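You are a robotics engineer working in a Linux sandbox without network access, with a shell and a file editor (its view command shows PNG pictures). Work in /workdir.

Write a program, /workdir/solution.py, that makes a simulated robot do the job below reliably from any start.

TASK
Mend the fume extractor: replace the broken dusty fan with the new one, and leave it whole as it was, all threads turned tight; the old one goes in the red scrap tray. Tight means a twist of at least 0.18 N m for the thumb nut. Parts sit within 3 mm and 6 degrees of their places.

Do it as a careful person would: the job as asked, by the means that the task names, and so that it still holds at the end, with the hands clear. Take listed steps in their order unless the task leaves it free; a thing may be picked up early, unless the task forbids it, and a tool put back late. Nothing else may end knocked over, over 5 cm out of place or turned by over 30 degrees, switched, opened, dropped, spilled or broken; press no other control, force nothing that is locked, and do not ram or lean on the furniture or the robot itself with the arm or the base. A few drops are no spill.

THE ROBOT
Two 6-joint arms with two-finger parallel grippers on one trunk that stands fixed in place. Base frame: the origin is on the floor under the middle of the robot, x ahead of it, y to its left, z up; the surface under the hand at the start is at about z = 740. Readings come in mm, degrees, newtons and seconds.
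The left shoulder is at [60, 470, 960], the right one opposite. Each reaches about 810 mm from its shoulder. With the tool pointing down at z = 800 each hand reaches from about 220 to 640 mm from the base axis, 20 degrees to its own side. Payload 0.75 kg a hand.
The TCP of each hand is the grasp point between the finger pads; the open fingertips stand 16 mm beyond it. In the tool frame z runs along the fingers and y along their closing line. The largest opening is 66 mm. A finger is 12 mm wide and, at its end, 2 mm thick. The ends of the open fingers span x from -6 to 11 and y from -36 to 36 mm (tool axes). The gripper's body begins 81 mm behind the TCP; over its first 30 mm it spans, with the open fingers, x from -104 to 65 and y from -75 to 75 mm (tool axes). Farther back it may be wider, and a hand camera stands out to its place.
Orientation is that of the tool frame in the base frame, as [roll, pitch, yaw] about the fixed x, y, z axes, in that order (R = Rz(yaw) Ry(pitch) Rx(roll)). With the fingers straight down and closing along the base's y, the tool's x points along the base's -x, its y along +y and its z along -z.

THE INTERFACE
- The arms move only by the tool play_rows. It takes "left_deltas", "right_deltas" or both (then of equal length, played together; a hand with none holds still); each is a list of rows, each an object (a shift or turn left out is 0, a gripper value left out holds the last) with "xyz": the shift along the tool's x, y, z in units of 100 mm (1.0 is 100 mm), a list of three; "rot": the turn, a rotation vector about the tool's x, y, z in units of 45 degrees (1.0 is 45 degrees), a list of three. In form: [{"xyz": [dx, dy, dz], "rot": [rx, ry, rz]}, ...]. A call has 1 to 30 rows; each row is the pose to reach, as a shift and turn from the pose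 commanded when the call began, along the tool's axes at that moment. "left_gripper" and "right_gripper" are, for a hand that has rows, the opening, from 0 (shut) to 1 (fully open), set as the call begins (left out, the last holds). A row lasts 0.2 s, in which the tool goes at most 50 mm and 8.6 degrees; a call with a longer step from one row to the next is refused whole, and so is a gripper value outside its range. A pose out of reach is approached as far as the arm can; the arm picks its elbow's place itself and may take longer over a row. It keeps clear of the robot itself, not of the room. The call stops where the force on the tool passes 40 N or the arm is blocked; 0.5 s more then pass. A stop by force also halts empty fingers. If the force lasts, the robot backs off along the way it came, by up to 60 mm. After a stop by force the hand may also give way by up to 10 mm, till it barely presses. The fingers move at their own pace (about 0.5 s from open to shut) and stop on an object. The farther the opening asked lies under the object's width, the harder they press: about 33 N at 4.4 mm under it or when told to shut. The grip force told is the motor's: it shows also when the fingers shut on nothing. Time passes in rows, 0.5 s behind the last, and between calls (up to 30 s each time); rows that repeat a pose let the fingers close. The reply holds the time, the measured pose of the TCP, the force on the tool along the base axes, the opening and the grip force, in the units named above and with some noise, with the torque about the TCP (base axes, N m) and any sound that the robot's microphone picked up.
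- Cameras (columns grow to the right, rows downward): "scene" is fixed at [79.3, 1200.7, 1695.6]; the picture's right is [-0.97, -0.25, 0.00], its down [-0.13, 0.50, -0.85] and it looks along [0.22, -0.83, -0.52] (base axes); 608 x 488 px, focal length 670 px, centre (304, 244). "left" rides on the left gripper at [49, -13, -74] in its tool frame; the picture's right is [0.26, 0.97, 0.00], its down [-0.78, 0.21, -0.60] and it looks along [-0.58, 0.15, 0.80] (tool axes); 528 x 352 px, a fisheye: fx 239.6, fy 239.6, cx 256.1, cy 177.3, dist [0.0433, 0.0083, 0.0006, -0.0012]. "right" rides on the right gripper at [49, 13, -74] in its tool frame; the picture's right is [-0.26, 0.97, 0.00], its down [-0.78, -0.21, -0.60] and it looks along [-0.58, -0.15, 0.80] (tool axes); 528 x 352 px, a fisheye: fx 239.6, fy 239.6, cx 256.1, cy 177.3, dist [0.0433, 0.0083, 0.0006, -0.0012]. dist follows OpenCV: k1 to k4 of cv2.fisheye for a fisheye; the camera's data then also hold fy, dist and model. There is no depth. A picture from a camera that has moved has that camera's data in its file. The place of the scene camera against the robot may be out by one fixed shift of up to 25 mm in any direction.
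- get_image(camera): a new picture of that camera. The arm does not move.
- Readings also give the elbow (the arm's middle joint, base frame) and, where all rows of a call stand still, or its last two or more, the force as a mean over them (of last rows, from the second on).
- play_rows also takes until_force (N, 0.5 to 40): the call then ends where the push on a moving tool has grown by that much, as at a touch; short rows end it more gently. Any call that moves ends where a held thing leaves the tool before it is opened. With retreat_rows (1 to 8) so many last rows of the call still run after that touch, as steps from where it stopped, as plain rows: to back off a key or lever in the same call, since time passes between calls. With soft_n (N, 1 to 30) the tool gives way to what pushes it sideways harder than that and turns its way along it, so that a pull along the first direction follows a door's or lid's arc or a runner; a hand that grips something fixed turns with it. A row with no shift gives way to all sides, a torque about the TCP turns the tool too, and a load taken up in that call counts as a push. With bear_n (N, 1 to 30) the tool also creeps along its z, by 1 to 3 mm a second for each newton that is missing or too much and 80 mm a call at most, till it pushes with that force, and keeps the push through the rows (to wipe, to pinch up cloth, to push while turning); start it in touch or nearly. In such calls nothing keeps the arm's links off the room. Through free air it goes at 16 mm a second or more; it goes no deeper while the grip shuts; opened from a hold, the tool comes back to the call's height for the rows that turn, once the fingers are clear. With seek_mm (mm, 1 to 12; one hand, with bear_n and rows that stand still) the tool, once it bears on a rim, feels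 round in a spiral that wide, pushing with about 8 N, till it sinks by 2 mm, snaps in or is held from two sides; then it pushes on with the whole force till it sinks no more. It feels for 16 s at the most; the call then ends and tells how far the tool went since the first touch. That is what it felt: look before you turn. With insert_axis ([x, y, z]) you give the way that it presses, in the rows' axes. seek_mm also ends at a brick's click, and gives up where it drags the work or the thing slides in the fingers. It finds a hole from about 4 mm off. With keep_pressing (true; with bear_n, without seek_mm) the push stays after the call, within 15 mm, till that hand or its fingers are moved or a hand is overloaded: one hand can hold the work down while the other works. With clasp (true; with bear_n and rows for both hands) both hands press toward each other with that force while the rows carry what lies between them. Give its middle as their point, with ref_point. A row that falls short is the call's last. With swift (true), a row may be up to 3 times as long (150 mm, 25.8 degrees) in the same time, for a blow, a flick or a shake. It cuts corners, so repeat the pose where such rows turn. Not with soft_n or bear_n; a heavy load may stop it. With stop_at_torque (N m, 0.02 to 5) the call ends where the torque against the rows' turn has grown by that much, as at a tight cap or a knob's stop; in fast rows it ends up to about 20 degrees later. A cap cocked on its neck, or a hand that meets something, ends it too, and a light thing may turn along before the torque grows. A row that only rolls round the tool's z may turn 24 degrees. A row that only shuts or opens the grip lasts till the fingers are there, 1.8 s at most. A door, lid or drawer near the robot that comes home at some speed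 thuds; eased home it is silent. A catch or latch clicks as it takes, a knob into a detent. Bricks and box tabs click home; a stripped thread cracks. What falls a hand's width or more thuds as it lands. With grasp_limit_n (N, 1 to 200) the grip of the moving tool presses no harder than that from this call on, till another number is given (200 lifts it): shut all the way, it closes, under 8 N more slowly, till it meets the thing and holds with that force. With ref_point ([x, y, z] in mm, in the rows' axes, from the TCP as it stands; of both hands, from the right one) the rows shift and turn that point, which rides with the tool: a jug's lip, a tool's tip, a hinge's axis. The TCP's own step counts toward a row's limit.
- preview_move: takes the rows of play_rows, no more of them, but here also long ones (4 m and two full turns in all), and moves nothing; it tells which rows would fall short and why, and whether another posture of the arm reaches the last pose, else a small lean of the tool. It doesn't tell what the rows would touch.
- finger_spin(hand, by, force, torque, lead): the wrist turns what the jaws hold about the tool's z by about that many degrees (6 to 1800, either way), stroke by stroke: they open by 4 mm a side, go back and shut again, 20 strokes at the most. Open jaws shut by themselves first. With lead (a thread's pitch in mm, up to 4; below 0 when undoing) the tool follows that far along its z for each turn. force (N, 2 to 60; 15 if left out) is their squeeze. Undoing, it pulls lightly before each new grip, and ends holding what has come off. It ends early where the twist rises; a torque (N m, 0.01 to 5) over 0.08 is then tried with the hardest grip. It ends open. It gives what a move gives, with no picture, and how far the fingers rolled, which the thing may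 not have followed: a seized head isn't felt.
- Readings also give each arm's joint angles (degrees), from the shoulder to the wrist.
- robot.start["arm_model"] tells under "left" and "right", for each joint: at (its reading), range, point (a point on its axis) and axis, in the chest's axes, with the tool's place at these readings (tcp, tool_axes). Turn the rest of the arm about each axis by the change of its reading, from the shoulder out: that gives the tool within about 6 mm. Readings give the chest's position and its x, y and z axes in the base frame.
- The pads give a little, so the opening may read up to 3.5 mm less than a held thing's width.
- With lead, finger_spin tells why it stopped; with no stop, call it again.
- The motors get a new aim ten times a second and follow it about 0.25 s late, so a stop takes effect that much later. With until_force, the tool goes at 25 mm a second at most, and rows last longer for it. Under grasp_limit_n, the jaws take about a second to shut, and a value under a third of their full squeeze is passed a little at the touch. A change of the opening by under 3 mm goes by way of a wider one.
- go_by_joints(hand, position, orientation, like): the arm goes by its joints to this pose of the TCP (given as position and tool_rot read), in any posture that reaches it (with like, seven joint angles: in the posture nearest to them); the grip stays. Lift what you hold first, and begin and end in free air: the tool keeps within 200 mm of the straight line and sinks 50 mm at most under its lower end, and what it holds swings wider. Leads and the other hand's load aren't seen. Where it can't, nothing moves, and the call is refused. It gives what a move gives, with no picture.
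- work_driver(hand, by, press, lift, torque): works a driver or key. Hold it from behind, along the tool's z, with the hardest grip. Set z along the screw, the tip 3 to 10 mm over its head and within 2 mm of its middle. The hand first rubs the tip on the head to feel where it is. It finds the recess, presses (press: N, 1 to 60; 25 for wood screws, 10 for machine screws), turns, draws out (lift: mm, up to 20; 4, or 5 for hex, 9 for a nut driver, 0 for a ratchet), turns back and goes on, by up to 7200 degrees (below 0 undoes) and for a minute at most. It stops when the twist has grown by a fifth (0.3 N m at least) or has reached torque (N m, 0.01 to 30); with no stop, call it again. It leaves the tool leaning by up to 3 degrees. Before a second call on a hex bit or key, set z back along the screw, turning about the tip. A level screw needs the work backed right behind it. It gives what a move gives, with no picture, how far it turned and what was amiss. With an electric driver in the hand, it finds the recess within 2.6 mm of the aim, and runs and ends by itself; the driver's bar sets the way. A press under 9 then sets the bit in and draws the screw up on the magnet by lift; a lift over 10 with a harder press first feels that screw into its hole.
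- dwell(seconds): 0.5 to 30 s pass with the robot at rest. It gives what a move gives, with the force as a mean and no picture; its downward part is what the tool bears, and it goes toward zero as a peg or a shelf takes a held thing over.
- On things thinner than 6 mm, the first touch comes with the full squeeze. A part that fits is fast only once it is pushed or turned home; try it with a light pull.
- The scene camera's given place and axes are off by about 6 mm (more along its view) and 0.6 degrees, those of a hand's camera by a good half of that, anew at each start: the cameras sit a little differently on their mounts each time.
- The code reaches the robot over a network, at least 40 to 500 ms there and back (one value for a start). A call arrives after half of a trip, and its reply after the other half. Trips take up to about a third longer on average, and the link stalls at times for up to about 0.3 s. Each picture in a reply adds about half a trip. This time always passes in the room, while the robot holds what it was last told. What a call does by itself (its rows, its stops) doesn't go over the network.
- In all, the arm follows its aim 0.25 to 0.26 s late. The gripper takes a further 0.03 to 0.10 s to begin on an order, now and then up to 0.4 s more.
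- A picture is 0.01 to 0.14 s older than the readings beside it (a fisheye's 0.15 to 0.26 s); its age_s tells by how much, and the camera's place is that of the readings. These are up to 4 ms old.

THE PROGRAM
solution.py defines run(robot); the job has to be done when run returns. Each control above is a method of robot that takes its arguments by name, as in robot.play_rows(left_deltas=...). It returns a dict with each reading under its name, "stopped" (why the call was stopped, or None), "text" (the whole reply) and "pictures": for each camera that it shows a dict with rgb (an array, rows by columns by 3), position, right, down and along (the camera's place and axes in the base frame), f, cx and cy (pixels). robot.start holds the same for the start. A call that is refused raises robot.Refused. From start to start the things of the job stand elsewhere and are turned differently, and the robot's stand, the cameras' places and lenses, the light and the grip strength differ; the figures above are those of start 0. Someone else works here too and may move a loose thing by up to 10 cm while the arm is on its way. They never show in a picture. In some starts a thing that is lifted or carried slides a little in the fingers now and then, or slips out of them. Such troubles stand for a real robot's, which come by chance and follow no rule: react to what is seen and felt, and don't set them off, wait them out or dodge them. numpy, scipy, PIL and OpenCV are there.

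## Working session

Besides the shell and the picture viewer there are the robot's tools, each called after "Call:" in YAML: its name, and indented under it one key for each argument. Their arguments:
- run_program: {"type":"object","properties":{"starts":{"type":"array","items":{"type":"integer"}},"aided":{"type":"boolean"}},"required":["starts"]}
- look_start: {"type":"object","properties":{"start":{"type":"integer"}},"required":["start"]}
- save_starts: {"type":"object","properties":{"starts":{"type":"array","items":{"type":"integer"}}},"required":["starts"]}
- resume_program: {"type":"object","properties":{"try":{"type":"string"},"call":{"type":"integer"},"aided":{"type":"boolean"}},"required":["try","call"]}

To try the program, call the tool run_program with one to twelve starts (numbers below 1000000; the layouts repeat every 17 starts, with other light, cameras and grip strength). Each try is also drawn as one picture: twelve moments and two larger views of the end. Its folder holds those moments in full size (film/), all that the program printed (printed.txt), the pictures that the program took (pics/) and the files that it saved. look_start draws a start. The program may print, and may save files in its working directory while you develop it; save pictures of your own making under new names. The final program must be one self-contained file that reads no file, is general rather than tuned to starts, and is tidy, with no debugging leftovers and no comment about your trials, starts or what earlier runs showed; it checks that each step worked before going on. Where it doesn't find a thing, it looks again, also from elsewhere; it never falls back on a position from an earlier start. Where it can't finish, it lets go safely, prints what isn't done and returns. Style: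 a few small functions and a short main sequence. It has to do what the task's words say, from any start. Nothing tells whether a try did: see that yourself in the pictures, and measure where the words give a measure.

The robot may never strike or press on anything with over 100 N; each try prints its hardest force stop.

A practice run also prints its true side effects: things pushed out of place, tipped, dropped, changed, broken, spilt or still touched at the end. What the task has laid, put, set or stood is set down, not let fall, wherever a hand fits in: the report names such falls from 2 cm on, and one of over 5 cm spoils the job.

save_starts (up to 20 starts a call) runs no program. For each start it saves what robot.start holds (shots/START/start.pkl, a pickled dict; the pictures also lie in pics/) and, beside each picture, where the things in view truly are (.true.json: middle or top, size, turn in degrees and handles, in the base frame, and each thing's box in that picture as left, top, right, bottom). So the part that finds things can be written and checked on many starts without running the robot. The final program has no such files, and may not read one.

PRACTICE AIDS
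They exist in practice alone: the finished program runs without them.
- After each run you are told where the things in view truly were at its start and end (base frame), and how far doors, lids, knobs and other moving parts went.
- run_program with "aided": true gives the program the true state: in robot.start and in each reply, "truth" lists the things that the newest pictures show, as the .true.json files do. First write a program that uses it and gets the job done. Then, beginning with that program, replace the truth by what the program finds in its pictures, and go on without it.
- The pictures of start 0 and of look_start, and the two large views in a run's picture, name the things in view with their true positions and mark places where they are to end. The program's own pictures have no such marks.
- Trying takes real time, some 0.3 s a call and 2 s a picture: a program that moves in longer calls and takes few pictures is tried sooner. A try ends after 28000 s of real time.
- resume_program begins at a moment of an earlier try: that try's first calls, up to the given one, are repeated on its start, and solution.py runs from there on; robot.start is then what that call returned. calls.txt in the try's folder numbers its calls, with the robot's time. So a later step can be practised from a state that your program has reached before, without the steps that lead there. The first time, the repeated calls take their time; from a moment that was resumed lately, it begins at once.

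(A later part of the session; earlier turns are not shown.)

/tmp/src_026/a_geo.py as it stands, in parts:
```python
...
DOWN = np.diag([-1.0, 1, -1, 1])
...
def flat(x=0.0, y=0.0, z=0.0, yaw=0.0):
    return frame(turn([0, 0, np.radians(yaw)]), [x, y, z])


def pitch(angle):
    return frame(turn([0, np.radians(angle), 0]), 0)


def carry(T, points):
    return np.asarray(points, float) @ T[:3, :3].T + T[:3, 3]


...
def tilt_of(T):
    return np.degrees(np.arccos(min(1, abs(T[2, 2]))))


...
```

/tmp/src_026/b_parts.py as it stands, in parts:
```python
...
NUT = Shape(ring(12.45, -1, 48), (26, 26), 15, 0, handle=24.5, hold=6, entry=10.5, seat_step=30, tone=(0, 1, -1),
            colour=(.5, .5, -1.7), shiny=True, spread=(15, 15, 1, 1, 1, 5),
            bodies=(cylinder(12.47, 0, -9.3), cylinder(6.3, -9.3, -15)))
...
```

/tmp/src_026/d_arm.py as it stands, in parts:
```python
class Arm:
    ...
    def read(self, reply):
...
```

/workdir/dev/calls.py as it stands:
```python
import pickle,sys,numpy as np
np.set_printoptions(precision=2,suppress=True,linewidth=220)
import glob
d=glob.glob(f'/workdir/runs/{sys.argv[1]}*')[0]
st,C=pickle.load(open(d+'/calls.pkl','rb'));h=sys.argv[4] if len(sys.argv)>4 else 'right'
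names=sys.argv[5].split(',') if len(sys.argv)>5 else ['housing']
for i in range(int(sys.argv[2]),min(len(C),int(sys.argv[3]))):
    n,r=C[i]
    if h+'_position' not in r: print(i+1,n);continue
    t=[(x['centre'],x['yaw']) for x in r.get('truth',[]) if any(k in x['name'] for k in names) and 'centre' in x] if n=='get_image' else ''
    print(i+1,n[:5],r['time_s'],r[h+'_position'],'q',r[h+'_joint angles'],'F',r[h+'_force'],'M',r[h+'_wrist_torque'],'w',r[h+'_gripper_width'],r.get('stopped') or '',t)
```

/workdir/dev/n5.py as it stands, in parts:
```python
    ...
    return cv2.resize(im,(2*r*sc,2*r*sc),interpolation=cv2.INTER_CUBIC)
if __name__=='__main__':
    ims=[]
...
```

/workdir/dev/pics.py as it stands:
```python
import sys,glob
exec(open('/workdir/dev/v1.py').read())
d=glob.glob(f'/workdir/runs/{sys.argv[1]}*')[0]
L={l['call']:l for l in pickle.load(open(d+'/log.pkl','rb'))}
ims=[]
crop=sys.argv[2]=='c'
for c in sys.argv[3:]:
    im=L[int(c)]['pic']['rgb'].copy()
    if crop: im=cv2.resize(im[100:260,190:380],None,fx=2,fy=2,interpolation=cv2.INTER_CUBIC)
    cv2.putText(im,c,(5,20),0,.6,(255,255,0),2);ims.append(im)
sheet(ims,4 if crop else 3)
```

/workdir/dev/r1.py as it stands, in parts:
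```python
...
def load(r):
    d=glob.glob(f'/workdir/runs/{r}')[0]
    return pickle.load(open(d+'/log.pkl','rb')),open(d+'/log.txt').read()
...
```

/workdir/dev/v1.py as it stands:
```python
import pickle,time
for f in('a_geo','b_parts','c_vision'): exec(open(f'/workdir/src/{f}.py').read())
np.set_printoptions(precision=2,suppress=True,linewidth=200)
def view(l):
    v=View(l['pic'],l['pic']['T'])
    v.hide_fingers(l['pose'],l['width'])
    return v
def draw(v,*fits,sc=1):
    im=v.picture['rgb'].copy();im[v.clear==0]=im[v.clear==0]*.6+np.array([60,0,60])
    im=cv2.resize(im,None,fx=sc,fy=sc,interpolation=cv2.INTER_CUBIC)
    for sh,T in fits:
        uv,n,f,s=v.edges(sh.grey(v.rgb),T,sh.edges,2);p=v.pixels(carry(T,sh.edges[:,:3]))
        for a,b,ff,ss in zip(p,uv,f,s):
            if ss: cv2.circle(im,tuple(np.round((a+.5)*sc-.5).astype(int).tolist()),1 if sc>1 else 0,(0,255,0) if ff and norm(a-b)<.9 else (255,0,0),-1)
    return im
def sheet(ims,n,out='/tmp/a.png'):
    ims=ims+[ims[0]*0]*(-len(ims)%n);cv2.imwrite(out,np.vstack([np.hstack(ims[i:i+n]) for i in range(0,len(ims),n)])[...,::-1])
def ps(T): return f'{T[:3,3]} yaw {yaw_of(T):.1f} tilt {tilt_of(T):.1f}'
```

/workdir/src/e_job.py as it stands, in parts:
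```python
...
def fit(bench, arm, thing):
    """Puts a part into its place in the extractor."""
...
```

View /tmp/a.png

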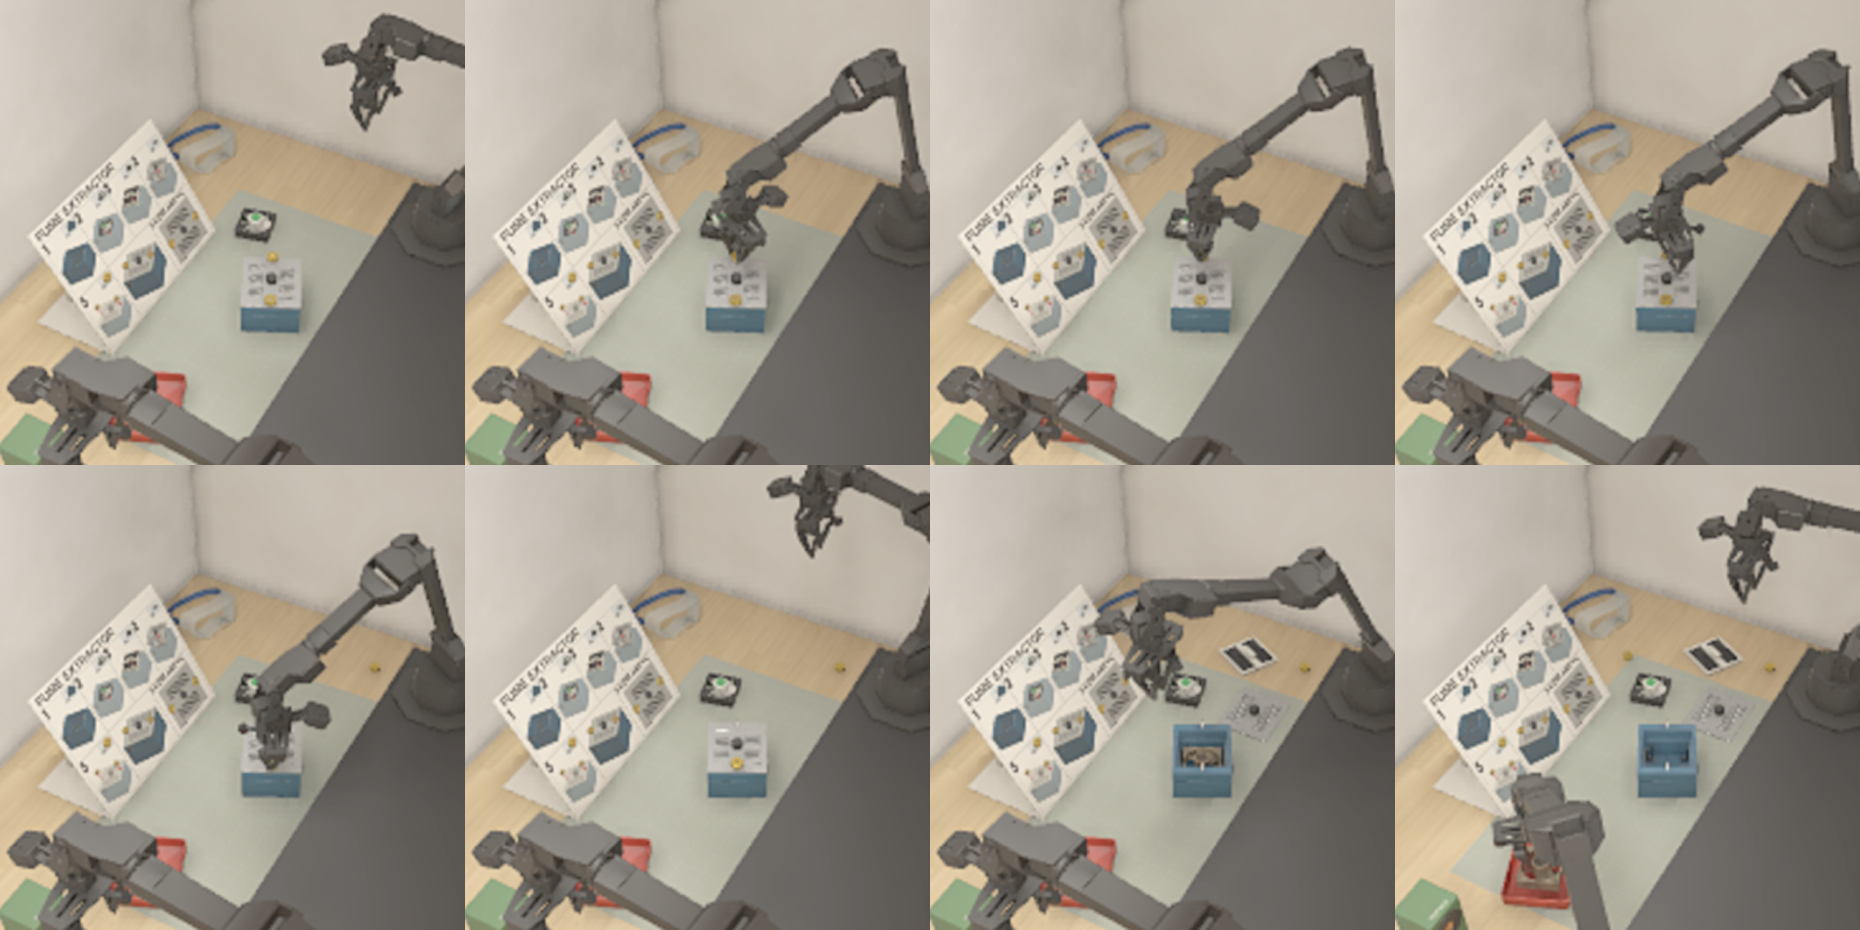

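```bash
cd /workdir; awk -F'[][]' '$2>=680 && $2<=935' runs/027_start43/log.txt | cut -c1-150 | grep -v "see extr" | head -90; python3 dev/calls.py 027_start43 705 730 right housing,nut | cut -c1-250
```

```text
[686]   see thumb nut [ 403.19 -126.31  836.38] -73 0 0.92; [ 403.23 -126.27  836.31] -73 0 0.90;
[687]   grip at [-1.02 -0.61  0.36] [-0.19 -0.04 -0.19  0.02 -0.04 -0.28]
[690] stroke -0.12 0.34 None [ 402.67 -127.72  842.83] [-0.14 -0.13 -0.04  0.16 -0.24  1.32]
[691] firm 0.01 [0.   0.   0.41]
[692] firm 0.01 [0.   0.   0.41 0.41]
[692] tight -0.12 -1.29
[694] STEP fit thumb nut
[697]   see thumb nut [ 572.74 -424.21  754.77] 26 0 1.00; [ 572.69 -424.25  754.86] 28 0 1.00;
[701] plan thumb nut 597 0 roll -6.34 -1.84 [376.05  -5.44 843.56] yaw 72.6 tilt 0.0
[705]   see thumb nut [ 573.35 -424.14  754.25] 27 0 0.88; [ 573.35 -424.14  754.25] 27 0 0.88;
[706]   grip at [ 0.38 -0.29  0.72] [ 0.1  -0.32  0.14 -0.   -0.18  0.21]
[714]   held [-1.36 -0.04 -2.48] yaw 17.2 tilt 11.5 0.94
[720]   go 5 0.73 [ 0.25  0.57 -0.19] 0.62
[723]   held [ 0.7  -0.44 -5.1 ] yaw 17.4 tilt 12.1 1.00
[723] lowered thumb nut [ 5.3  -2.61  9.71] yaw -0.3 tilt 6.7
[727]   held [ 0.29 -0.19 -3.75] yaw 17.2 tilt 14.5 0.88
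[731]   held [ 0.14 -0.32 -3.22] yaw 17.0 tilt 15.6 0.91
[731] lowered thumb nut [-0.    1.01 10.14] yaw 0.4 tilt 1.7
[734]   held [-0.66  0.18 -1.42] yaw 17.0 tilt 17.9 0.88
[739]   held [-0.7   0.48 -1.17] yaw 17.4 tilt 18.4 0.78
[739] lowered thumb nut [ 3.25 -1.53 13.49] yaw 0.3 tilt 2.4
[742]   held [ 1.23 -0.5  -5.35] yaw 18.0 tilt 13.8 0.94
[747]   held [ 0.39 -0.42 -3.67] yaw 17.4 tilt 15.1 0.94
[747] lowered thumb nut [0.15 0.72 9.78] yaw -0.3 tilt 4.8
[751]   held [-0.24  0.16 -2.08] yaw 17.6 tilt 17.7 0.91
[755]   go 4 0.73 [-0.56  0.26 -0.34] 0.62
[758]   held [-0.27  0.22 -1.68] yaw 17.5 tilt 18.4 0.81
[758] lowered thumb nut [ 0.13 -0.84 12.51] yaw -0.1 tilt 1.1
[761]   held [ 1.48 -0.5  -5.25] yaw 18.2 tilt 15.3 0.91
[765]   go 4 0.73 [-0.   -0.29 -0.82] 0.41
[768]   held [ 0.65 -0.36 -3.73] yaw 17.6 tilt 15.9 0.88
[768] lowered thumb nut [ 0.32 -0.34  9.73] yaw 0.3 tilt 4.4
[772]   held [-0.11  0.09 -1.94] yaw 17.5 tilt 18.3 0.88
[777]   held [-0.07  0.14 -1.95] yaw 17.8 tilt 18.5 0.81
[777] lowered thumb nut [ 0.01  2.24 10.98] yaw 0.2 tilt 2.1
[781]   held [ 0.89 -0.17 -3.8 ] yaw 18.2 tilt 17.3 0.84
[785]   held [-0.18  0.3  -1.84] yaw 17.7 tilt 18.1 0.84
[785] lowered thumb nut [-0.69 -2.29 12.44] yaw -0.1 tilt 3.0
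[786] TROUBLE the thumb nut did not go into its place
[791]   held [ 1.58 -0.54 -5.7 ] yaw 17.1 tilt 13.4 1.00
[795]   held [-0.81 -0.42 -2.65] yaw 16.9 tilt 13.7 0.97
[795] lowered thumb nut [-2.77 -0.65  0.77] yaw -0.1 tilt 0.8
[802]   see thumb nut [ 572.31 -426.12  756.12] 73 0 0.97; [ 572.35 -426.07  756.15] 77 0 0.93;
[806] plan thumb nut 597 0 roll 7.17 -1.74 [376.17  -5.25 843.39] yaw 132.5 tilt 0.0
[810]   see thumb nut [ 573.04 -425.48  755.78] 77 0 0.97; [ 573.04 -425.48  755.78] 77 0 0.97;
[811]   grip at [ 0.2   0.34 -0.11] [ 0.17 -0.23  0.06  0.01 -0.14 -0.1 ]
[819]   held [-0.05  0.08 -3.65] yaw 75.2 tilt 11.0 1.00
[825]   held [ 0.91  0.16 -4.21] yaw 75.9 tilt 14.9 0.94
[825] lowered thumb nut [ 0.71 -2.99 11.45] yaw 0.2 tilt 7.0
[829]   held [ 0.53  0.08 -3.16] yaw 75.3 tilt 15.7 0.91
[833]   held [ 0.93  0.14 -3.95] yaw 75.8 tilt 15.6 0.90
[833] lowered thumb nut [ 0.74 -1.22 12.05] yaw 0.1 tilt 3.3
[837]   held [ 0.38  0.41 -2.67] yaw 75.6 tilt 17.2 0.90
[841]   held [ 1.01  0.24 -3.09] yaw 75.9 tilt 20.6 0.87
[841] lowered thumb nut [ 1.52 -4.93 12.43] yaw 0.2 tilt 2.7
[845]   held [ 2.05 -0.01 -5.26] yaw 76.6 tilt 19.6 0.96
[850]   held [ 1.67 -0.53 -4.49] yaw 75.2 tilt 20.2 0.90
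[850] lowered thumb nut [-0.3   1.26  1.1 ] yaw 0.0 tilt 8.1
[854]   held [ 3.38 -0.67 -7.53] yaw 76.6 tilt 19.7 0.96
[858]   held [ 1.65  0.19 -4.02] yaw 76.0 tilt 22.6 0.93
[858] lowered thumb nut [-1.58  1.27 11.56] yaw -0.2 tilt 3.9
[862]   held [ 2.87 -0.21 -6.9 ] yaw 76.5 tilt 19.9 1.00
[866]   held [ 1.15  0.48 -3.2 ] yaw 75.6 tilt 23.4 0.96
[866] lowered thumb nut [ 0.82 -0.39 12.44] yaw 0.1 tilt 5.1
[870]   held [ 2.88 -0.27 -6.87] yaw 76.1 tilt 20.2 1.00
[877]   held [ 2.07 -0.26 -5.02] yaw 74.8 tilt 19.5 0.93
[877] lowered thumb nut [0.96 2.58 0.73] yaw 0.3 tilt 7.6
[881]   held [ 2.43 -0.05 -5.36] yaw 75.9 tilt 22.8 0.85
[885]   held [ 2.29  0.4  -5.54] yaw 76.6 tilt 22.5 0.96
[885] lowered thumb nut [ 0.11 -3.52 10.77] yaw 0.1 tilt 3.6
[886] TROUBLE the thumb nut did not go into its place
[891]   held [ 3.64 -0.6  -8.04] yaw 76.4 tilt 19.5 1.00
[895]   held [ 1.05 -0.52 -5.25] yaw 76.1 tilt 17.4 1.00
[895] lowered thumb nut [-0.3   2.74 -0.14] yaw 0.3 tilt 2.7
[902]   see thumb nut [ 570.81 -425.47  753.99] 135 0 0.95; [ 570.21 -425.79  755.11] 138 0 0.92;
[906] plan thumb nut 597 0 roll 5.09 -2.48 [373.98  -5.43 843.58] yaw -166.6 tilt 0.0
[910]   see thumb nut [ 570.71 -425.73  754.54] 137 0 0.90; [ 570.77 -425.73  754.42] 134 0 0.88;
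[916]   go 5 1.20 [ 1.63 -1.51  0.33] 2.22
[916]   grip at [ 1.63 -1.51  0.33] [ 0.   -2.8  -0.28 -0.32 -0.1   0.35]
[924]   held [-2.25 -0.1  -4.26] yaw 139.7 tilt 10.3 0.95
[929]   held [-1.3  -0.32 -5.94] yaw 134.3 tilt 8.6 0.97
[929] lowered thumb nut [-2.81 -2.06 10.23] yaw -5.8 tilt 5.4
[933]   held [-1.57 -0.3  -4.92] yaw 135.5 tilt 10.7 0.92
706 play_ 1200.0 [573.2, -424.7, 760.0] q [4.9, 47.2, 0.0, 75.2, 0.4, 57.3, -7.1] F [1.4, 0.7, 1.2] M [-0.07, 0.16, -0.03] w 40.2  
707 play_ 1201.8 [573.1, -424.6, 759.3] q [4.9, 47.2, 0.0, 75.3, 0.5, 57.1, -7.1] F [1.9, 1.3, 7.5] M [-0.01, 0.13, -0.03] w 23.8  
708 play_ 1206.6 [572.8, -424.7, 866.8] q [5.0, 37.4, 0.0, 71.2, 0.2, 71.3, -6.9] F [0.7, -0.1, -3.3] M [0.03, -0.1, -0.01] w 23.8  
709 play_ 1209.7 [437.0, -159.4, 878.6] q [39.4, 31.4, 0.0, 79.4, 0.4, 69.0, 11.8] F [-5.4, -5.2, -0.5] M [0.07, -0.08, -0.01] w 23.8  
710 dwell 1210.9 [437.1, -159.1, 878.7] q [39.4, 31.4, 0.0, 79.3, 0.4, 69.0, 11.9] F [-3.4, -3.7, -0.3] M [0.03, -0.12, 0.01] w 23.8  
711 get_image
712 play_ 1213.5 [374.8, -4.8, 869.9] q [55.7, 48.8, 0.0, 49.5, 0.5, 81.7, -2.1] F [-5.6, -7.4, -1.4] M [0.12, -0.1, -0.03] w 23.7  
713 dwell 1214.7 [374.9, -4.5, 870.0] q [55.7, 48.8, 0.0, 49.4, 0.5, 81.8, -2.1] F [-5.1, -7.8, -0.8] M [0.09, -0.08, 0.01] w 23.7  
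714 get_image
715 play_ 1216.5 [374.8, -4.4, 858.2] q [58.9, 43.3, 0.0, 62.8, -9.1, 67.2, 6.5] F [2.4, 8.8, -1.0] M [-0.08, 0.09, -0.04] w 23.7  
716 play_ 1217.7 [375.3, -4.8, 858.4] q [58.9, 43.3, 0.0, 62.8, -9.3, 67.2, 6.0] F [3.4, 5.8, -0.6] M [-0.01, 0.03, -0.04] w 23.7  
717 play_ 1218.8 [376.2, -5.7, 858.3] q [58.9, 43.0, 0.0, 63.4, -9.6, 66.7, 6.5] F [1.7, 3.3, -1.1] M [0.11, -0.04, 0.02] w 23.7  
718 play_ 1219.9 [375.8, -5.9, 858.5] q [58.9, 43.0, 0.0, 63.4, -9.5, 66.8, 6.5] F [-1.9, -3.3, 0.1] M [-0.11, 0.04, 0.01] w 23.7  
719 play_ 1221.1 [375.9, -5.7, 858.5] q [58.9, 43.0, 0.0, 63.3, -9.5, 66.8, 6.5] F [-2.2, -4.1, -0.5] M [-0.05, -0.04, 0.0] w 23.7  
720 play_ 1222.2 [376.5, -4.2, 859.2] q [58.9, 43.5, 0.0, 62.3, -9.3, 67.5, 5.9] F [-4.0, -6.7, -0.5] M [0.05, -0.06, 0.0] w 23.7  
721 play_ 1223.9 [378.2, -2.4, 856.8] q [58.9, 43.5, 0.0, 62.9, -9.7, 66.0, 6.3] F [0.2, 3.8, 15.2] M [-0.17, 0.17, 0.02] w 23.7  
722 dwell 1225.1 [378.3, -2.1, 856.8] q [58.9, 43.5, 0.0, 62.9, -9.7, 65.9, 6.4] F [1.2, 3.8, 14.1] M [-0.16, 0.19, -0.02] w 23.7  
723 get_image
724 play_ 1226.9 [378.6, -1.5, 869.1] q [58.9, 42.8, 0.0, 61.7, -9.4, 67.8, 5.9] F [-0.3, 1.2, -3.5] M [0.05, -0.04, 0.0] w 23.7  
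725 play_ 1228.2 [374.3, -7.3, 871.1] q [56.9, 38.4, 0.0, 69.3, -3.5, 60.6, 3.0] F [4.3, 6.9, -1.8] M [-0.14, 0.04, 0.01] w 23.7  
726 dwell 1229.4 [374.2, -7.5, 871.0] q [56.9, 38.4, 0.0, 69.5, -3.5, 60.5, 3.0] F [3.9, 7.2, -2.2] M [-0.1, 0.0, -0.02] w 23.7  
727 get_image
728 play_ 1231.0 [374.7, -6.9, 860.7] q [57.6, 38.1, 0.0, 72.5, -6.1, 56.1, 4.5] F [5.5, 6.0, -1.7] M [-0.09, 0.07, 0.01] w 23.7  
729 play_ 1232.8 [374.3, -6.1, 855.8] q [57.7, 38.4, 0.0, 72.9, -6.1, 55.0, 4.5] F [-3.9, -3.4, 11.8] M [-0.19, 0.12, 0.02] w 23.7  
730 dwell 1234.0 [374.1, -6.1, 855.6] q [57.7, 38.4, 0.0, 72.9, -6.1, 54.9, 4.5] F [-3.5, -4.9, 12.1] M [-0.2, 0.1, 0.02] w 23.7  
```

```bash
cd /workdir; cat > dev/h1.py <<'E'
import sys,glob,re
exec(open('/workdir/dev/v1.py').read())
for d in sorted(sum([glob.glob(f'/workdir/runs/{p}*') for p in sys.argv[1].split(',')],[])):
    st,C=pickle.load(open(d+'/calls.pkl','rb'));t=open(d+'/log.txt').read();L={l['call']:l for l in pickle.load(open(d+'/log.pkl','rb'))}
    for m in re.finditer(r'\[(\d+)\]   held \[(.*?)\] yaw (\S+) tilt (\S+) (\S+)',t):
        c=int(m[1]);l=L[c]
        if not 22<l['width']<27 or 'thumb' not in re.findall(r'STEP (.*)',t[:m.start()])[-1]: continue
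        tr=[x for x in C[c-1][1]['truth'] if 'nut' in x['name'] and norm(x['centre']-l['pose'][:3,3])<35]
        if float(m[4])>float(sys.argv[2]): print(d[-11:],c,'held',m[2],'tilt',m[4],'q',m[5],'hand tilt %.1f'%tilt_of(l['pose']),'true',[(x['centre'],x['tilt']) for x in tr],l['pose'][:3,3])
E
python3 dev/h1.py 027_start43 -1 | head -40; python3 dev/pics.py 027_start43 c 705 711 714 723 727 731 734 739
```

```text
027_start43 157 held  0.71 -0.57 -5.43 tilt 0.8 q 1.00 hand tilt 0.3 true [([477.0, -465.0, 763.0], 0)] [ 477.17 -465.25  775.61]
027_start43 161 held  0.32 -0.25 -4.9  tilt 1.4 q 0.94 hand tilt 1.1 true [([475.0, -464.0, 748.0], 1)] [ 475.72 -463.51  759.29]
027_start43 316 held  0.03 -0.75 -9.16 tilt 4.8 q 1.00 hand tilt 0.5 true [([571.0, -424.0, 760.0], 3)] [ 572.11 -423.37  775.89]
027_start43 321 held -0.28 -0.7  -8.69 tilt 4.5 q 0.91 hand tilt 4.8 true [([572.0, -424.0, 748.0], 3)] [ 572.01 -423.17  763.77]
027_start43 585 held  0.76 -0.56 -4.34 tilt 5.4 q 0.90 hand tilt 0.2 true [([407.0, -123.0, 857.0], 0)] [ 406.42 -123.3   869.67]
027_start43 594 held  1.26 -1.05 -5.61 tilt 5.4 q 0.97 hand tilt 6.0 true [([408.0, -122.0, 846.0], 4)] [ 406.89 -121.96  857.51]
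027_start43 598 held  1.29 -0.72 -4.87 tilt 7.1 q 0.94 hand tilt 5.3 true [([404.0, -122.0, 858.0], 5)] [ 402.79 -121.42  870.15]
027_start43 606 held  1.06 -0.78 -5.07 tilt 7.1 q 0.97 hand tilt 7.2 true [([405.0, -124.0, 835.0], 0)] [ 404.39 -123.89  847.18]
027_start43 714 held -1.36 -0.04 -2.48 tilt 11.5 q 0.94 hand tilt 0.2 true [([375.0, -5.0, 858.0], 0)] [374.83  -4.33 871.13]
027_start43 723 held  0.7  -0.44 -5.1  tilt 12.1 q 1.00 hand tilt 12.2 true [([380.0, -2.0, 846.0], 8)] [378.32  -1.67 858.08]
027_start43 727 held  0.29 -0.19 -3.75 tilt 14.5 q 0.88 hand tilt 12.2 true [([375.0, -6.0, 860.0], 3)] [374.17  -7.07 872.14]
027_start43 731 held  0.14 -0.32 -3.22 tilt 15.6 q 0.91 hand tilt 14.9 true [([376.0, -5.0, 845.0], 5)] [374.08  -5.56 856.76]
027_start43 734 held -0.66  0.18 -1.42 tilt 17.9 q 0.88 hand tilt 14.6 true [([376.0, -5.0, 856.0], 5)] [373.98  -5.51 867.67]
027_start43 739 held -0.7   0.48 -1.17 tilt 18.4 q 0.78 hand tilt 19.0 true [([381.0, -2.0, 846.0], 9)] [378.9   -2.69 858.43]
027_start43 742 held  1.23 -0.5  -5.35 tilt 13.8 q 0.94 hand tilt 18.9 true [([381.0, -1.0, 856.0], 9)] [378.2   -2.42 867.74]
027_start43 747 held  0.39 -0.42 -3.67 tilt 15.1 q 0.94 hand tilt 14.0 true [([375.0, -5.0, 845.0], 2)] [374.24  -5.79 856.8 ]
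027_start43 751 held -0.24  0.16 -2.08 tilt 17.7 q 0.91 hand tilt 15.4 true [([377.0, -7.0, 858.0], 6)] [374.9   -7.79 869.91]
027_start43 758 held -0.27  0.22 -1.68 tilt 18.4 q 0.81 hand tilt 18.4 true [([379.0, -4.0, 846.0], 7)] [376.78  -5.79 857.77]
027_start43 761 held  1.48 -0.5  -5.25 tilt 15.3 q 0.91 hand tilt 18.4 true [([379.0, -3.0, 859.0], 7)] [377.37  -4.84 870.89]
027_start43 768 held  0.65 -0.36 -3.73 tilt 15.9 q 0.88 hand tilt 15.4 true [([376.0, -5.0, 845.0], 2)] [375.14  -6.26 856.7 ]
027_start43 772 held -0.11  0.09 -1.94 tilt 18.3 q 0.88 hand tilt 15.7 true [([374.0, -5.0, 857.0], 6)] [372.3   -5.49 869.31]
027_start43 777 held -0.07  0.14 -1.95 tilt 18.5 q 0.81 hand tilt 18.6 true [([376.0, -4.0, 845.0], 8)] [373.52  -5.08 856.43]
027_start43 781 held  0.89 -0.17 -3.8  tilt 17.3 q 0.84 hand tilt 18.5 true [([379.0, -6.0, 856.0], 7)] [376.88  -7.72 868.09]
027_start43 785 held -0.18  0.3  -1.84 tilt 18.1 q 0.84 hand tilt 17.9 true [([380.0, -6.0, 846.0], 5)] [377.95  -7.2  857.82]
027_start43 791 held  1.58 -0.54 -5.7  tilt 13.4 q 1.00 hand tilt 17.9 true [([572.0, -423.0, 761.0], 6)] [ 570.59 -423.74  772.44]
027_start43 795 held -0.81 -0.42 -2.65 tilt 13.7 q 0.97 hand tilt 13.7 true [([572.0, -425.0, 748.0], 1)] [ 571.46 -426.4   759.15]
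027_start43 819 held -0.05  0.08 -3.65 tilt 11.0 q 1.00 hand tilt 0.1 true [([377.0, -4.0, 854.0], 0)] [376.53  -4.83 868.74]
027_start43 825 held  0.91  0.16 -4.21 tilt 14.9 q 0.94 hand tilt 11.7 true [([379.0, -3.0, 846.0], 7)] [376.72  -3.77 858.85]
027_start43 829 held  0.53  0.08 -3.16 tilt 15.7 q 0.91 hand tilt 14.4 true [([376.0, -5.0, 857.0], 5)] [373.97  -7.42 870.15]
027_start43 833 held  0.93  0.14 -3.95 tilt 15.6 q 0.90 hand tilt 16.4 true [([378.0, -3.0, 846.0], 8)] [375.22  -5.24 859.03]
027_start43 837 held  0.38  0.41 -2.67 tilt 17.2 q 0.90 hand tilt 15.7 true [([377.0, -5.0, 857.0], 6)] [374.57  -6.79 869.97]
027_start43 841 held  1.01  0.24 -3.09 tilt 20.6 q 0.87 hand tilt 18.2 true [([380.0, 0.0, 846.0], 6)] [377.68  -2.31 858.48]
027_start43 845 held  2.05 -0.01 -5.26 tilt 19.6 q 0.96 hand tilt 20.6 true [([376.0, -4.0, 856.0], 7)] [372.86  -6.77 868.37]
027_start43 850 held  1.67 -0.53 -4.49 tilt 20.2 q 0.90 hand tilt 19.9 true [([376.0, -6.0, 835.0], 0)] [373.18  -8.53 848.13]
027_start43 854 held  3.38 -0.67 -7.53 tilt 19.7 q 0.96 hand tilt 20.3 true [([379.0, -6.0, 858.0], 8)] [375.81  -7.69 870.75]
027_start43 858 held  1.65  0.19 -4.02 tilt 22.6 q 0.93 hand tilt 20.4 true [([377.0, -7.0, 846.0], 1)] [374.69  -9.74 858.15]
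027_start43 862 held  2.87 -0.21 -6.9  tilt 19.9 q 1.00 hand tilt 22.5 true [([376.0, -2.0, 858.0], 5)] [372.93  -5.33 870.14]
027_start43 866 held  1.15  0.48 -3.2  tilt 23.4 q 0.96 hand tilt 20.5 true [([377.0, -3.0, 846.0], 2)] [375.05  -6.45 858.42]
027_start43 870 held  2.88 -0.27 -6.87 tilt 20.2 q 1.00 hand tilt 23.2 true [([378.0, -6.0, 856.0], 5)] [374.62  -9.01 868.82]
027_start43 877 held  2.07 -0.26 -5.02 tilt 19.5 q 0.93 hand tilt 20.5 true [([374.0, -6.0, 835.0], 0)] [371.35  -9.21 848.1 ]
```

View /tmp/a.png

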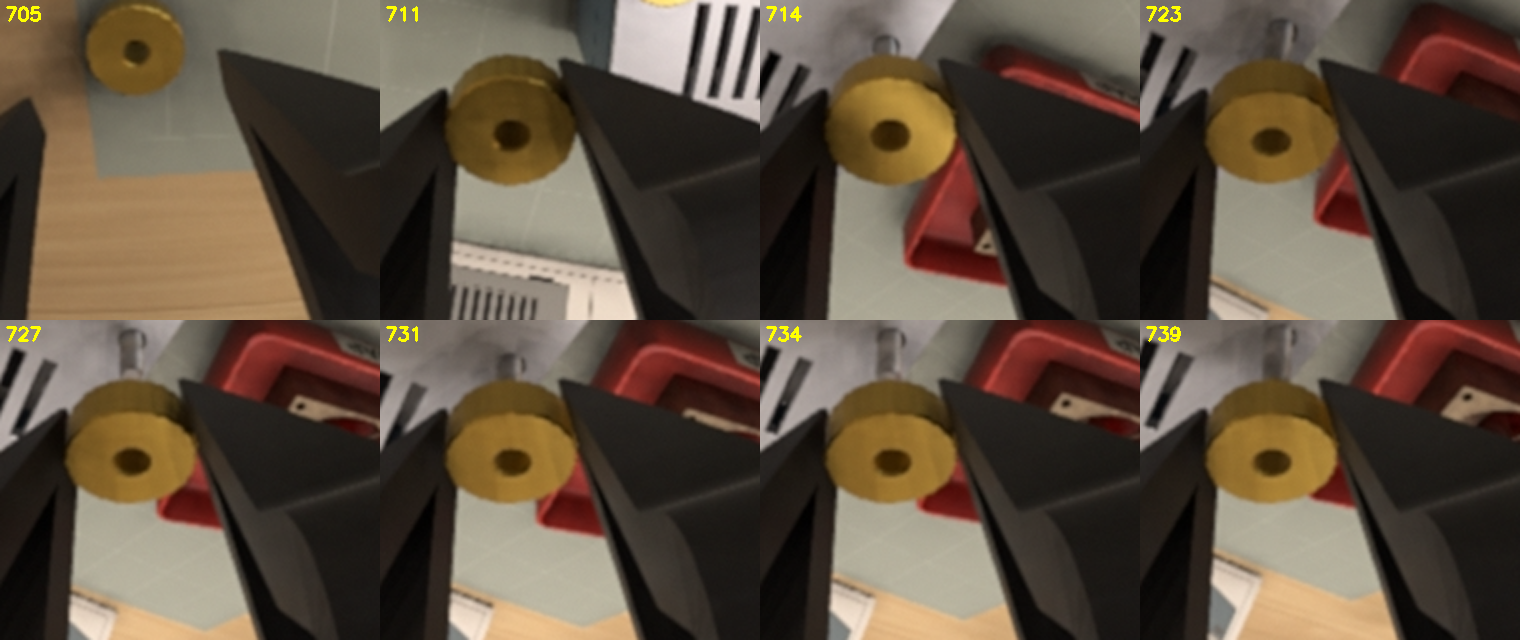

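```bash
cd /workdir; cat > dev/h2.py <<'E'
import sys,glob,re
exec(open('/workdir/dev/v1.py').read())
def samples():
  try: return pickle.load(open('/tmp/h2.pkl','rb'))
  except: pass
  S=[]
  for d in sorted(glob.glob('/workdir/runs/02[567]*')):
    st,C=pickle.load(open(d+'/calls.pkl','rb'));t=open(d+'/log.txt').read();L={l['call']:l for l in pickle.load(open(d+'/log.pkl','rb'))}
    for m in re.finditer(r'\[(\d+)\]   held \[(.*?)\] yaw (\S+) tilt (\S+) (\S+)',t):
        c=int(m[1]);l=L[c]
        if not 22<l['width']<27 or 'thumb' not in re.findall(r'STEP (.*)',t[:m.start()])[-1]: continue
        tr=[x for x in C[c-1][1]['truth'] if 'nut' in x['name'] and norm(x['centre']-l['pose'][:3,3])<35]
        first='held' not in t[t.rindex('grip at',0,m.start()):m.start()]
        if tr: S.append((d[-11:],c,l,first,float(m[4]),tr[0]['tilt']))
  pickle.dump(S,open('/tmp/h2.pkl','wb'));return S
def feel(v,l,shape):
    best=(None,0);G=flat(z=6)@DOWN
    for shift,angle in ((s,a) for s in (0,4,8) for a in (0,-8,8,-18,18)):
        guess=l['pose']@flat(z=10+shift)@pitch(angle)@flat(z=-10)@inv(G)
        best=max(best,v.fit(shape,guess,(4,4,2,6,6,6)),key=lambda m:m[1])
        if best[1]>.55: break
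    return best
if __name__=='__main__':
    S=samples();E=[];ims=[]
    for d,c,l,first,old,true in S:
        v=view(l);T,q=feel(v,l,NUT)
        rel=inv(l['pose'])@T;ax=-rel[:3,2]
        E.append((first,old,tilt_of(T),true,q,tilt_of(l['pose']),np.degrees(ax[0]),np.degrees(ax[1]),*carry(rel,[0,0,-15])))
    E=np.array(E);e=E[:,2]-E[:,3]
    f=(E[:,0]>0)&(E[:,3]<=1)
    print(len(E),'tilt err mean %.2f rms %.2f max %.1f; q min %.2f'%(e.mean(),np.sqrt((e**2).mean()),abs(e).max(),E[:,4].min()))
    print('level firsts',f.sum(),'mean',E[f,6:].mean(0),'sd',E[f,6:].std(0),'max tilt',E[f,2].max(),'q',np.percentile(E[:,4],[2,10,50]))
    print('true tilts of firsts',sorted(E[E[:,0]>0,3].astype(int).tolist())[-15:])
    for i in np.argsort(-abs(e))[:6]: print(S[i][:2],E[i])
E
python3 dev/h2.py
```

```text
275 tilt err mean 1.67 rms 3.79 max 20.7; q min 0.71
level firsts 92 mean [ 1.23  1.9   0.19  0.24 20.98] sd [3.79 2.27 1.16 0.61 1.46] max tilt 20.91483753252692 q [0.79 0.88 0.94]
true tilts of firsts [1, 1, 1, 1, 1, 1, 1, 1, 1, 2, 2, 2, 3, 3, 4]
('027_start54', 302) [ 0.    3.8  22.67  2.    0.92  2.1  20.08  2.47  2.26 -0.98 24.23]
('027_start54', 298) [ 1.    2.2  20.91  1.    0.76  0.61 20.94  1.6   2.42 -1.1  24.09]
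('027_start51', 277) [ 1.    2.4  20.55  1.    0.8   0.45 20.16  3.    2.88 -1.22 23.24]
('027_start51', 282) [ 0.    2.9  21.27  2.    0.77  2.33 19.32 -0.89  2.26 -2.21 23.87]
('027_start43', 714) [ 1.   11.5  11.59  0.    0.97  0.18  8.05  8.13  3.51  2.13 17.02]
('027_start43', 819) [ 1.   11.   10.77  0.    0.97  0.14  7.31  7.73  1.96  2.08 18.48]
```

```bash
cd /workdir; wc src/*.py; cat src/a_geo.py src/b_parts.py
```

```text
   77   202  1582 src/a_geo.py
  130  1074  6807 src/b_parts.py
  187  1449 10970 src/c_vision.py
  188  1173  9781 src/d_arm.py
  676  3995 31061 src/e_job.py
   36   113  2047 src/z_dev.py
 1294  8006 62248 total
"""Replaces the fan of a fume extractor, guided by the hand cameras."""
from contextlib import suppress
from dataclasses import dataclass, replace
from itertools import product

import cv2
import numpy as np
from numpy.linalg import inv, norm
from scipy.linalg import null_space
from scipy.ndimage import map_coordinates, median_filter
from scipy.optimize import least_squares
from scipy.spatial import ConvexHull
from scipy.spatial.transform import Rotation

TABLE = 740.0
DOWN = np.diag([-1.0, 1, -1, 1])


class Trouble(Exception):
    """A step did not work."""


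# Poses are 4 x 4 matrices, in mm; angles are in degrees.

def frame(R, p):
    T = np.eye(4)
    T[:3, :3], T[:3, 3] = R, p
    return T


def turn(radians):
    return cv2.Rodrigues(np.asarray(radians, float))[0]


def rotvec(R):
    return Rotation.from_matrix(R).as_rotvec()


def flat(x=0.0, y=0.0, z=0.0, yaw=0.0):
    return frame(turn([0, 0, np.radians(yaw)]), [x, y, z])


def pitch(angle):
    return frame(turn([0, np.radians(angle), 0]), 0)


def carry(T, points):
    return np.asarray(points, float) @ T[:3, :3].T + T[:3, 3]


def up(T, height):
    return flat(z=height) @ T


def yaw_of(T):
    return np.degrees(np.arctan2(T[1, 0] - T[0, 1], T[0, 0] + T[1, 1]))


def tilt_of(T):
    return np.degrees(np.arccos(min(1, abs(T[2, 2]))))


def angle_of(T):
    return np.degrees(norm(rotvec(T[:3, :3])))


def level(T):
    return flat(*T[:3, 3], yaw_of(T))


def wrap(angle, period=360):
    return (angle + period / 2) % period - period / 2


def apart(A, B):
    return norm(A[:2, 3] - B[:2, 3])


# An edge model has one row a point: place, outward normal, tangent, sign of the step in tone going
# outward (0: either), and whether it shows only toward the camera (1), only away (-1) or always (0).

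def line(a, b, out, sign, n, side=0):
    a, b = np.array(a, float), np.array(b, float)
    rest = np.r_[out, (b - a) / norm(b - a), sign, side]
    return np.c_[a + np.outer((np.arange(n) + .5) / n, b - a), np.tile(rest, (n, 1))]


def box(w, h, sign, x=0, y=0, z=0, side=0, step=4):
    rows = []
    for s in (1, -1):
        u, v = x + s * w / 2, y + s * h / 2
        rows.append(line((x - w / 2, v, z), (x + w / 2, v, z), (0, s, 0), sign, max(1, w // step), side))
        rows.append(line((u, y - h / 2, z), (u, y + h / 2, z), (s, 0, 0), sign, max(1, h // step), side))
    return np.vstack(rows)


def ring(r, sign, n, x=0, y=0, z=0, side=0):
    a = np.arange(n) * 2 * np.pi / n
    c, s, o = np.cos(a), np.sin(a), np.zeros(n)
    return np.c_[x + r * c, y + r * s, z + o, c, s, o, -s, c, o, o + sign, o + side]


def cylinder(r, *heights):
    return np.vstack([ring(r, 0, int(4 * r), z=z)[:, :3] for z in heights])


def outline(bodies, eye):
    """The edge model of the outline of two convex bodies, as seen from the eye."""
    def seen(points):
        return points @ across / (1 - points @ eye / (eye @ eye))[:, None]

    across, rows = null_space([eye]), []
    hulls = [ConvexHull(seen(body)) for body in bodies]
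    for body, hull, other in zip(bodies, hulls, hulls[::-1]):
        own = np.vstack([line(a, b, across @ out, -1, 1 + int(norm(b - a) / 2))
                         for (a, b), out in zip(body[hull.simplices], hull.equations[:, :2])])
        rows.append(own[(seen(own[:, :3]) @ other.equations[:, :2].T + other.equations[:, 2]).max(1) > .5])
    return np.vstack(rows)


@dataclass(eq=False)
class Shape:
    """A kind of part. Its frame lies in the middle of its broad upper face."""
    edges: np.ndarray
    size: tuple = (0, 0)            # of that face
    depth: float = 0.0              # from that face down to the underside
    period: int = 0                 # the turn after which it looks the same (0: round)
    handle: float = 0.0             # width of what the fingers take it by
    hold: float = 0.0               # height of the TCP over the face when it is held
    entry: float = 0.0              # height over its seat at which it enters the extractor
    grip_step: int = 15             # the turn between two ways to take it
    seat_step: int = 360            # the turn between two ways to put it in
    tone: tuple = (.33, .33, .33)   # weights of red, green and blue that bring its edges out
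    colour: tuple = (1, 1, 1)       # weights whose sum is above 0 near its middle
    shiny: bool = False             # whether only the ratio of its colours can be trusted
    spread: tuple = (15, 15, 10, 5, 5, 5)   # how far a first guess at its pose may be corrected
    bodies: tuple = ()              # of a nut: the points of its disc and of its boss
    tilt: float = 0.0               # of a nut: how far its top is tipped over toward x

    @property
    def radius(self):
        return norm(self.size) / 2 if self.period else self.size[0] / 2

    def edges_from(self, eye):
        if self.bodies:
            return outline(self.bodies, eye)
        return self.edges[((eye - self.edges[:, :3]) * self.edges[:, 3:6]).sum(1) * self.edges[:, 10] >= 0]

    def grey(self, rgb):
        return (70 * np.log(rgb + 8) if self.shiny else rgb) @ np.float32(self.tone)


SLOTS = [box(4, 32, 1, x, y) for x in range(-45, 46, 9) for y in (-32, 32)]
CORNER_HOLES = [ring(2.2, 1, 6, x, y) for x in (-35, 35) for y in (-35, 35)]
GRILLE = Shape(np.vstack([box(142, 122, 0), *SLOTS]), (142, 122), 4, 180, handle=23, hold=20, entry=21)
FILTER = Shape(np.vstack([box(104, 104, -1, side=-1), box(91, 37, 1, y=27), box(91, 37, 1, y=-27)]),
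               (104, 104), 10.5, 180, handle=12, hold=18, entry=24.5, grip_step=180)
FAN = Shape(np.vstack([box(80, 80, 0, step=3), ring(37.5, 1, 48), *CORNER_HOLES, ring(16.5, -1, 32, z=12),
                       ring(13, 1, 32, z=12)]), (80, 80), 25, 90, handle=33, hold=18, entry=28, seat_step=90)
NEW_FAN = replace(FAN, colour=(-.68, 1, -.68))
NUT = Shape(ring(12.45, -1, 48), (26, 26), 15, 0, handle=24.5, hold=6, entry=10.5, seat_step=30, tone=(0, 1, -1),
            colour=(.5, .5, -1.7), shiny=True, spread=(15, 15, 1, 1, 1, 5),
            bodies=(cylinder(12.47, 0, -9.3), cylinder(6.3, -9.3, -15)))
TRAY = Shape(np.vstack([box(150, 130, -1, side=-1), box(150, 130, -1, z=-30, side=1)]),
             (150, 130), 30, 180, tone=(1, -1, 0), colour=(1, -1.6, 0), spread=(15, 15, .02, .02, .02, 5))
# The extractor's frame is that of the grille in its place, also while it is open.
SHUT_HOUSING = replace(GRILLE, depth=81.5)
OPEN_HOUSING = replace(SHUT_HOUSING, tone=(-1, 0, 1), colour=(-1.35, 0, 1),
                       edges=np.vstack([box(142, 122, -1, z=-4.8), box(106, 106, 1, z=-4.8)]))
FILTER_SEAT, FAN_SEAT, STUDS = flat(z=-18.8), flat(z=-43), [flat(x, 0, 15.2) for x in (62, -62)]
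STUD_HEIGHT, THREAD_TURNS, THREAD_PITCH = 17, 6, 1.0


def tipped(angle):
    """A nut's turn about the middle of its disc."""
    return flat(z=-4.65) @ pitch(angle) @ flat(z=4.65)


def lying_nut(tilt):
    bodies = tuple(carry(tipped(tilt), body) for body in NUT.bodies)
    depth = -np.vstack(bodies)[:, 2].min()
    return replace(NUT, bodies=bodies, tilt=tilt, depth=depth, hold=max(NUT.hold, 20.5 - depth), grip_step=180,
                   spread=(15, 15, .02, 1, 1, 5))


# A nut can rest upright, on the edges of its boss and its disc, on its rim, or upside down.
NUT_RESTS = [NUT, lying_nut(43), lying_nut(90), replace(lying_nut(180), grip_step=15)]


def fingers(opening):
    rows = []
    for s in (1, -1):
        def at(x, y, z):
            return x, s * (opening / 2 + y), z
        rows += [line(at(-3.5, .58, 10), at(-20.1, 5.22, -35), (0, -s, 0), 1, 20),
                 line(at(-2.4, .1, 15.9), at(3.6, -.1, 16.1), (0, -s, 0), 1, 6),
                 line(at(9, 3.61, 13), at(13.25, 12.63, -8), (1, 0, 0), 1, 16)]
    return Shape(np.vstack(rows))


FINGER_HULLS = ([(-3.5, 0, 16), (4, 0, 16), (9, 3, 16), (15, 17, -18), (-20, 5, -35), (-36, 8, -76), (0, 25, -76)],
                [(15, 14, -16), (16, 31, -20), (20, 42, -38), (0, 80, -76), (-36, 20, -76)])
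# Points on the underside of the gripper's body, on its camera, the wrist and the fingers' backs, in the tool's frame.
HAND = np.array([(x, y, -81) for x in np.linspace(-104, 65, 5) for y in np.linspace(-75, 75, 5)]
                + [(x, y, -58) for x in (45, 85) for y in (-30, 30)] + list(cylinder(55, -230)[::20])
                + [(x, y * (26 + .45 * h), 16 - h) for x in (-10, 10) for y in (-1, 1) for h in (0, 30, 60)])
```

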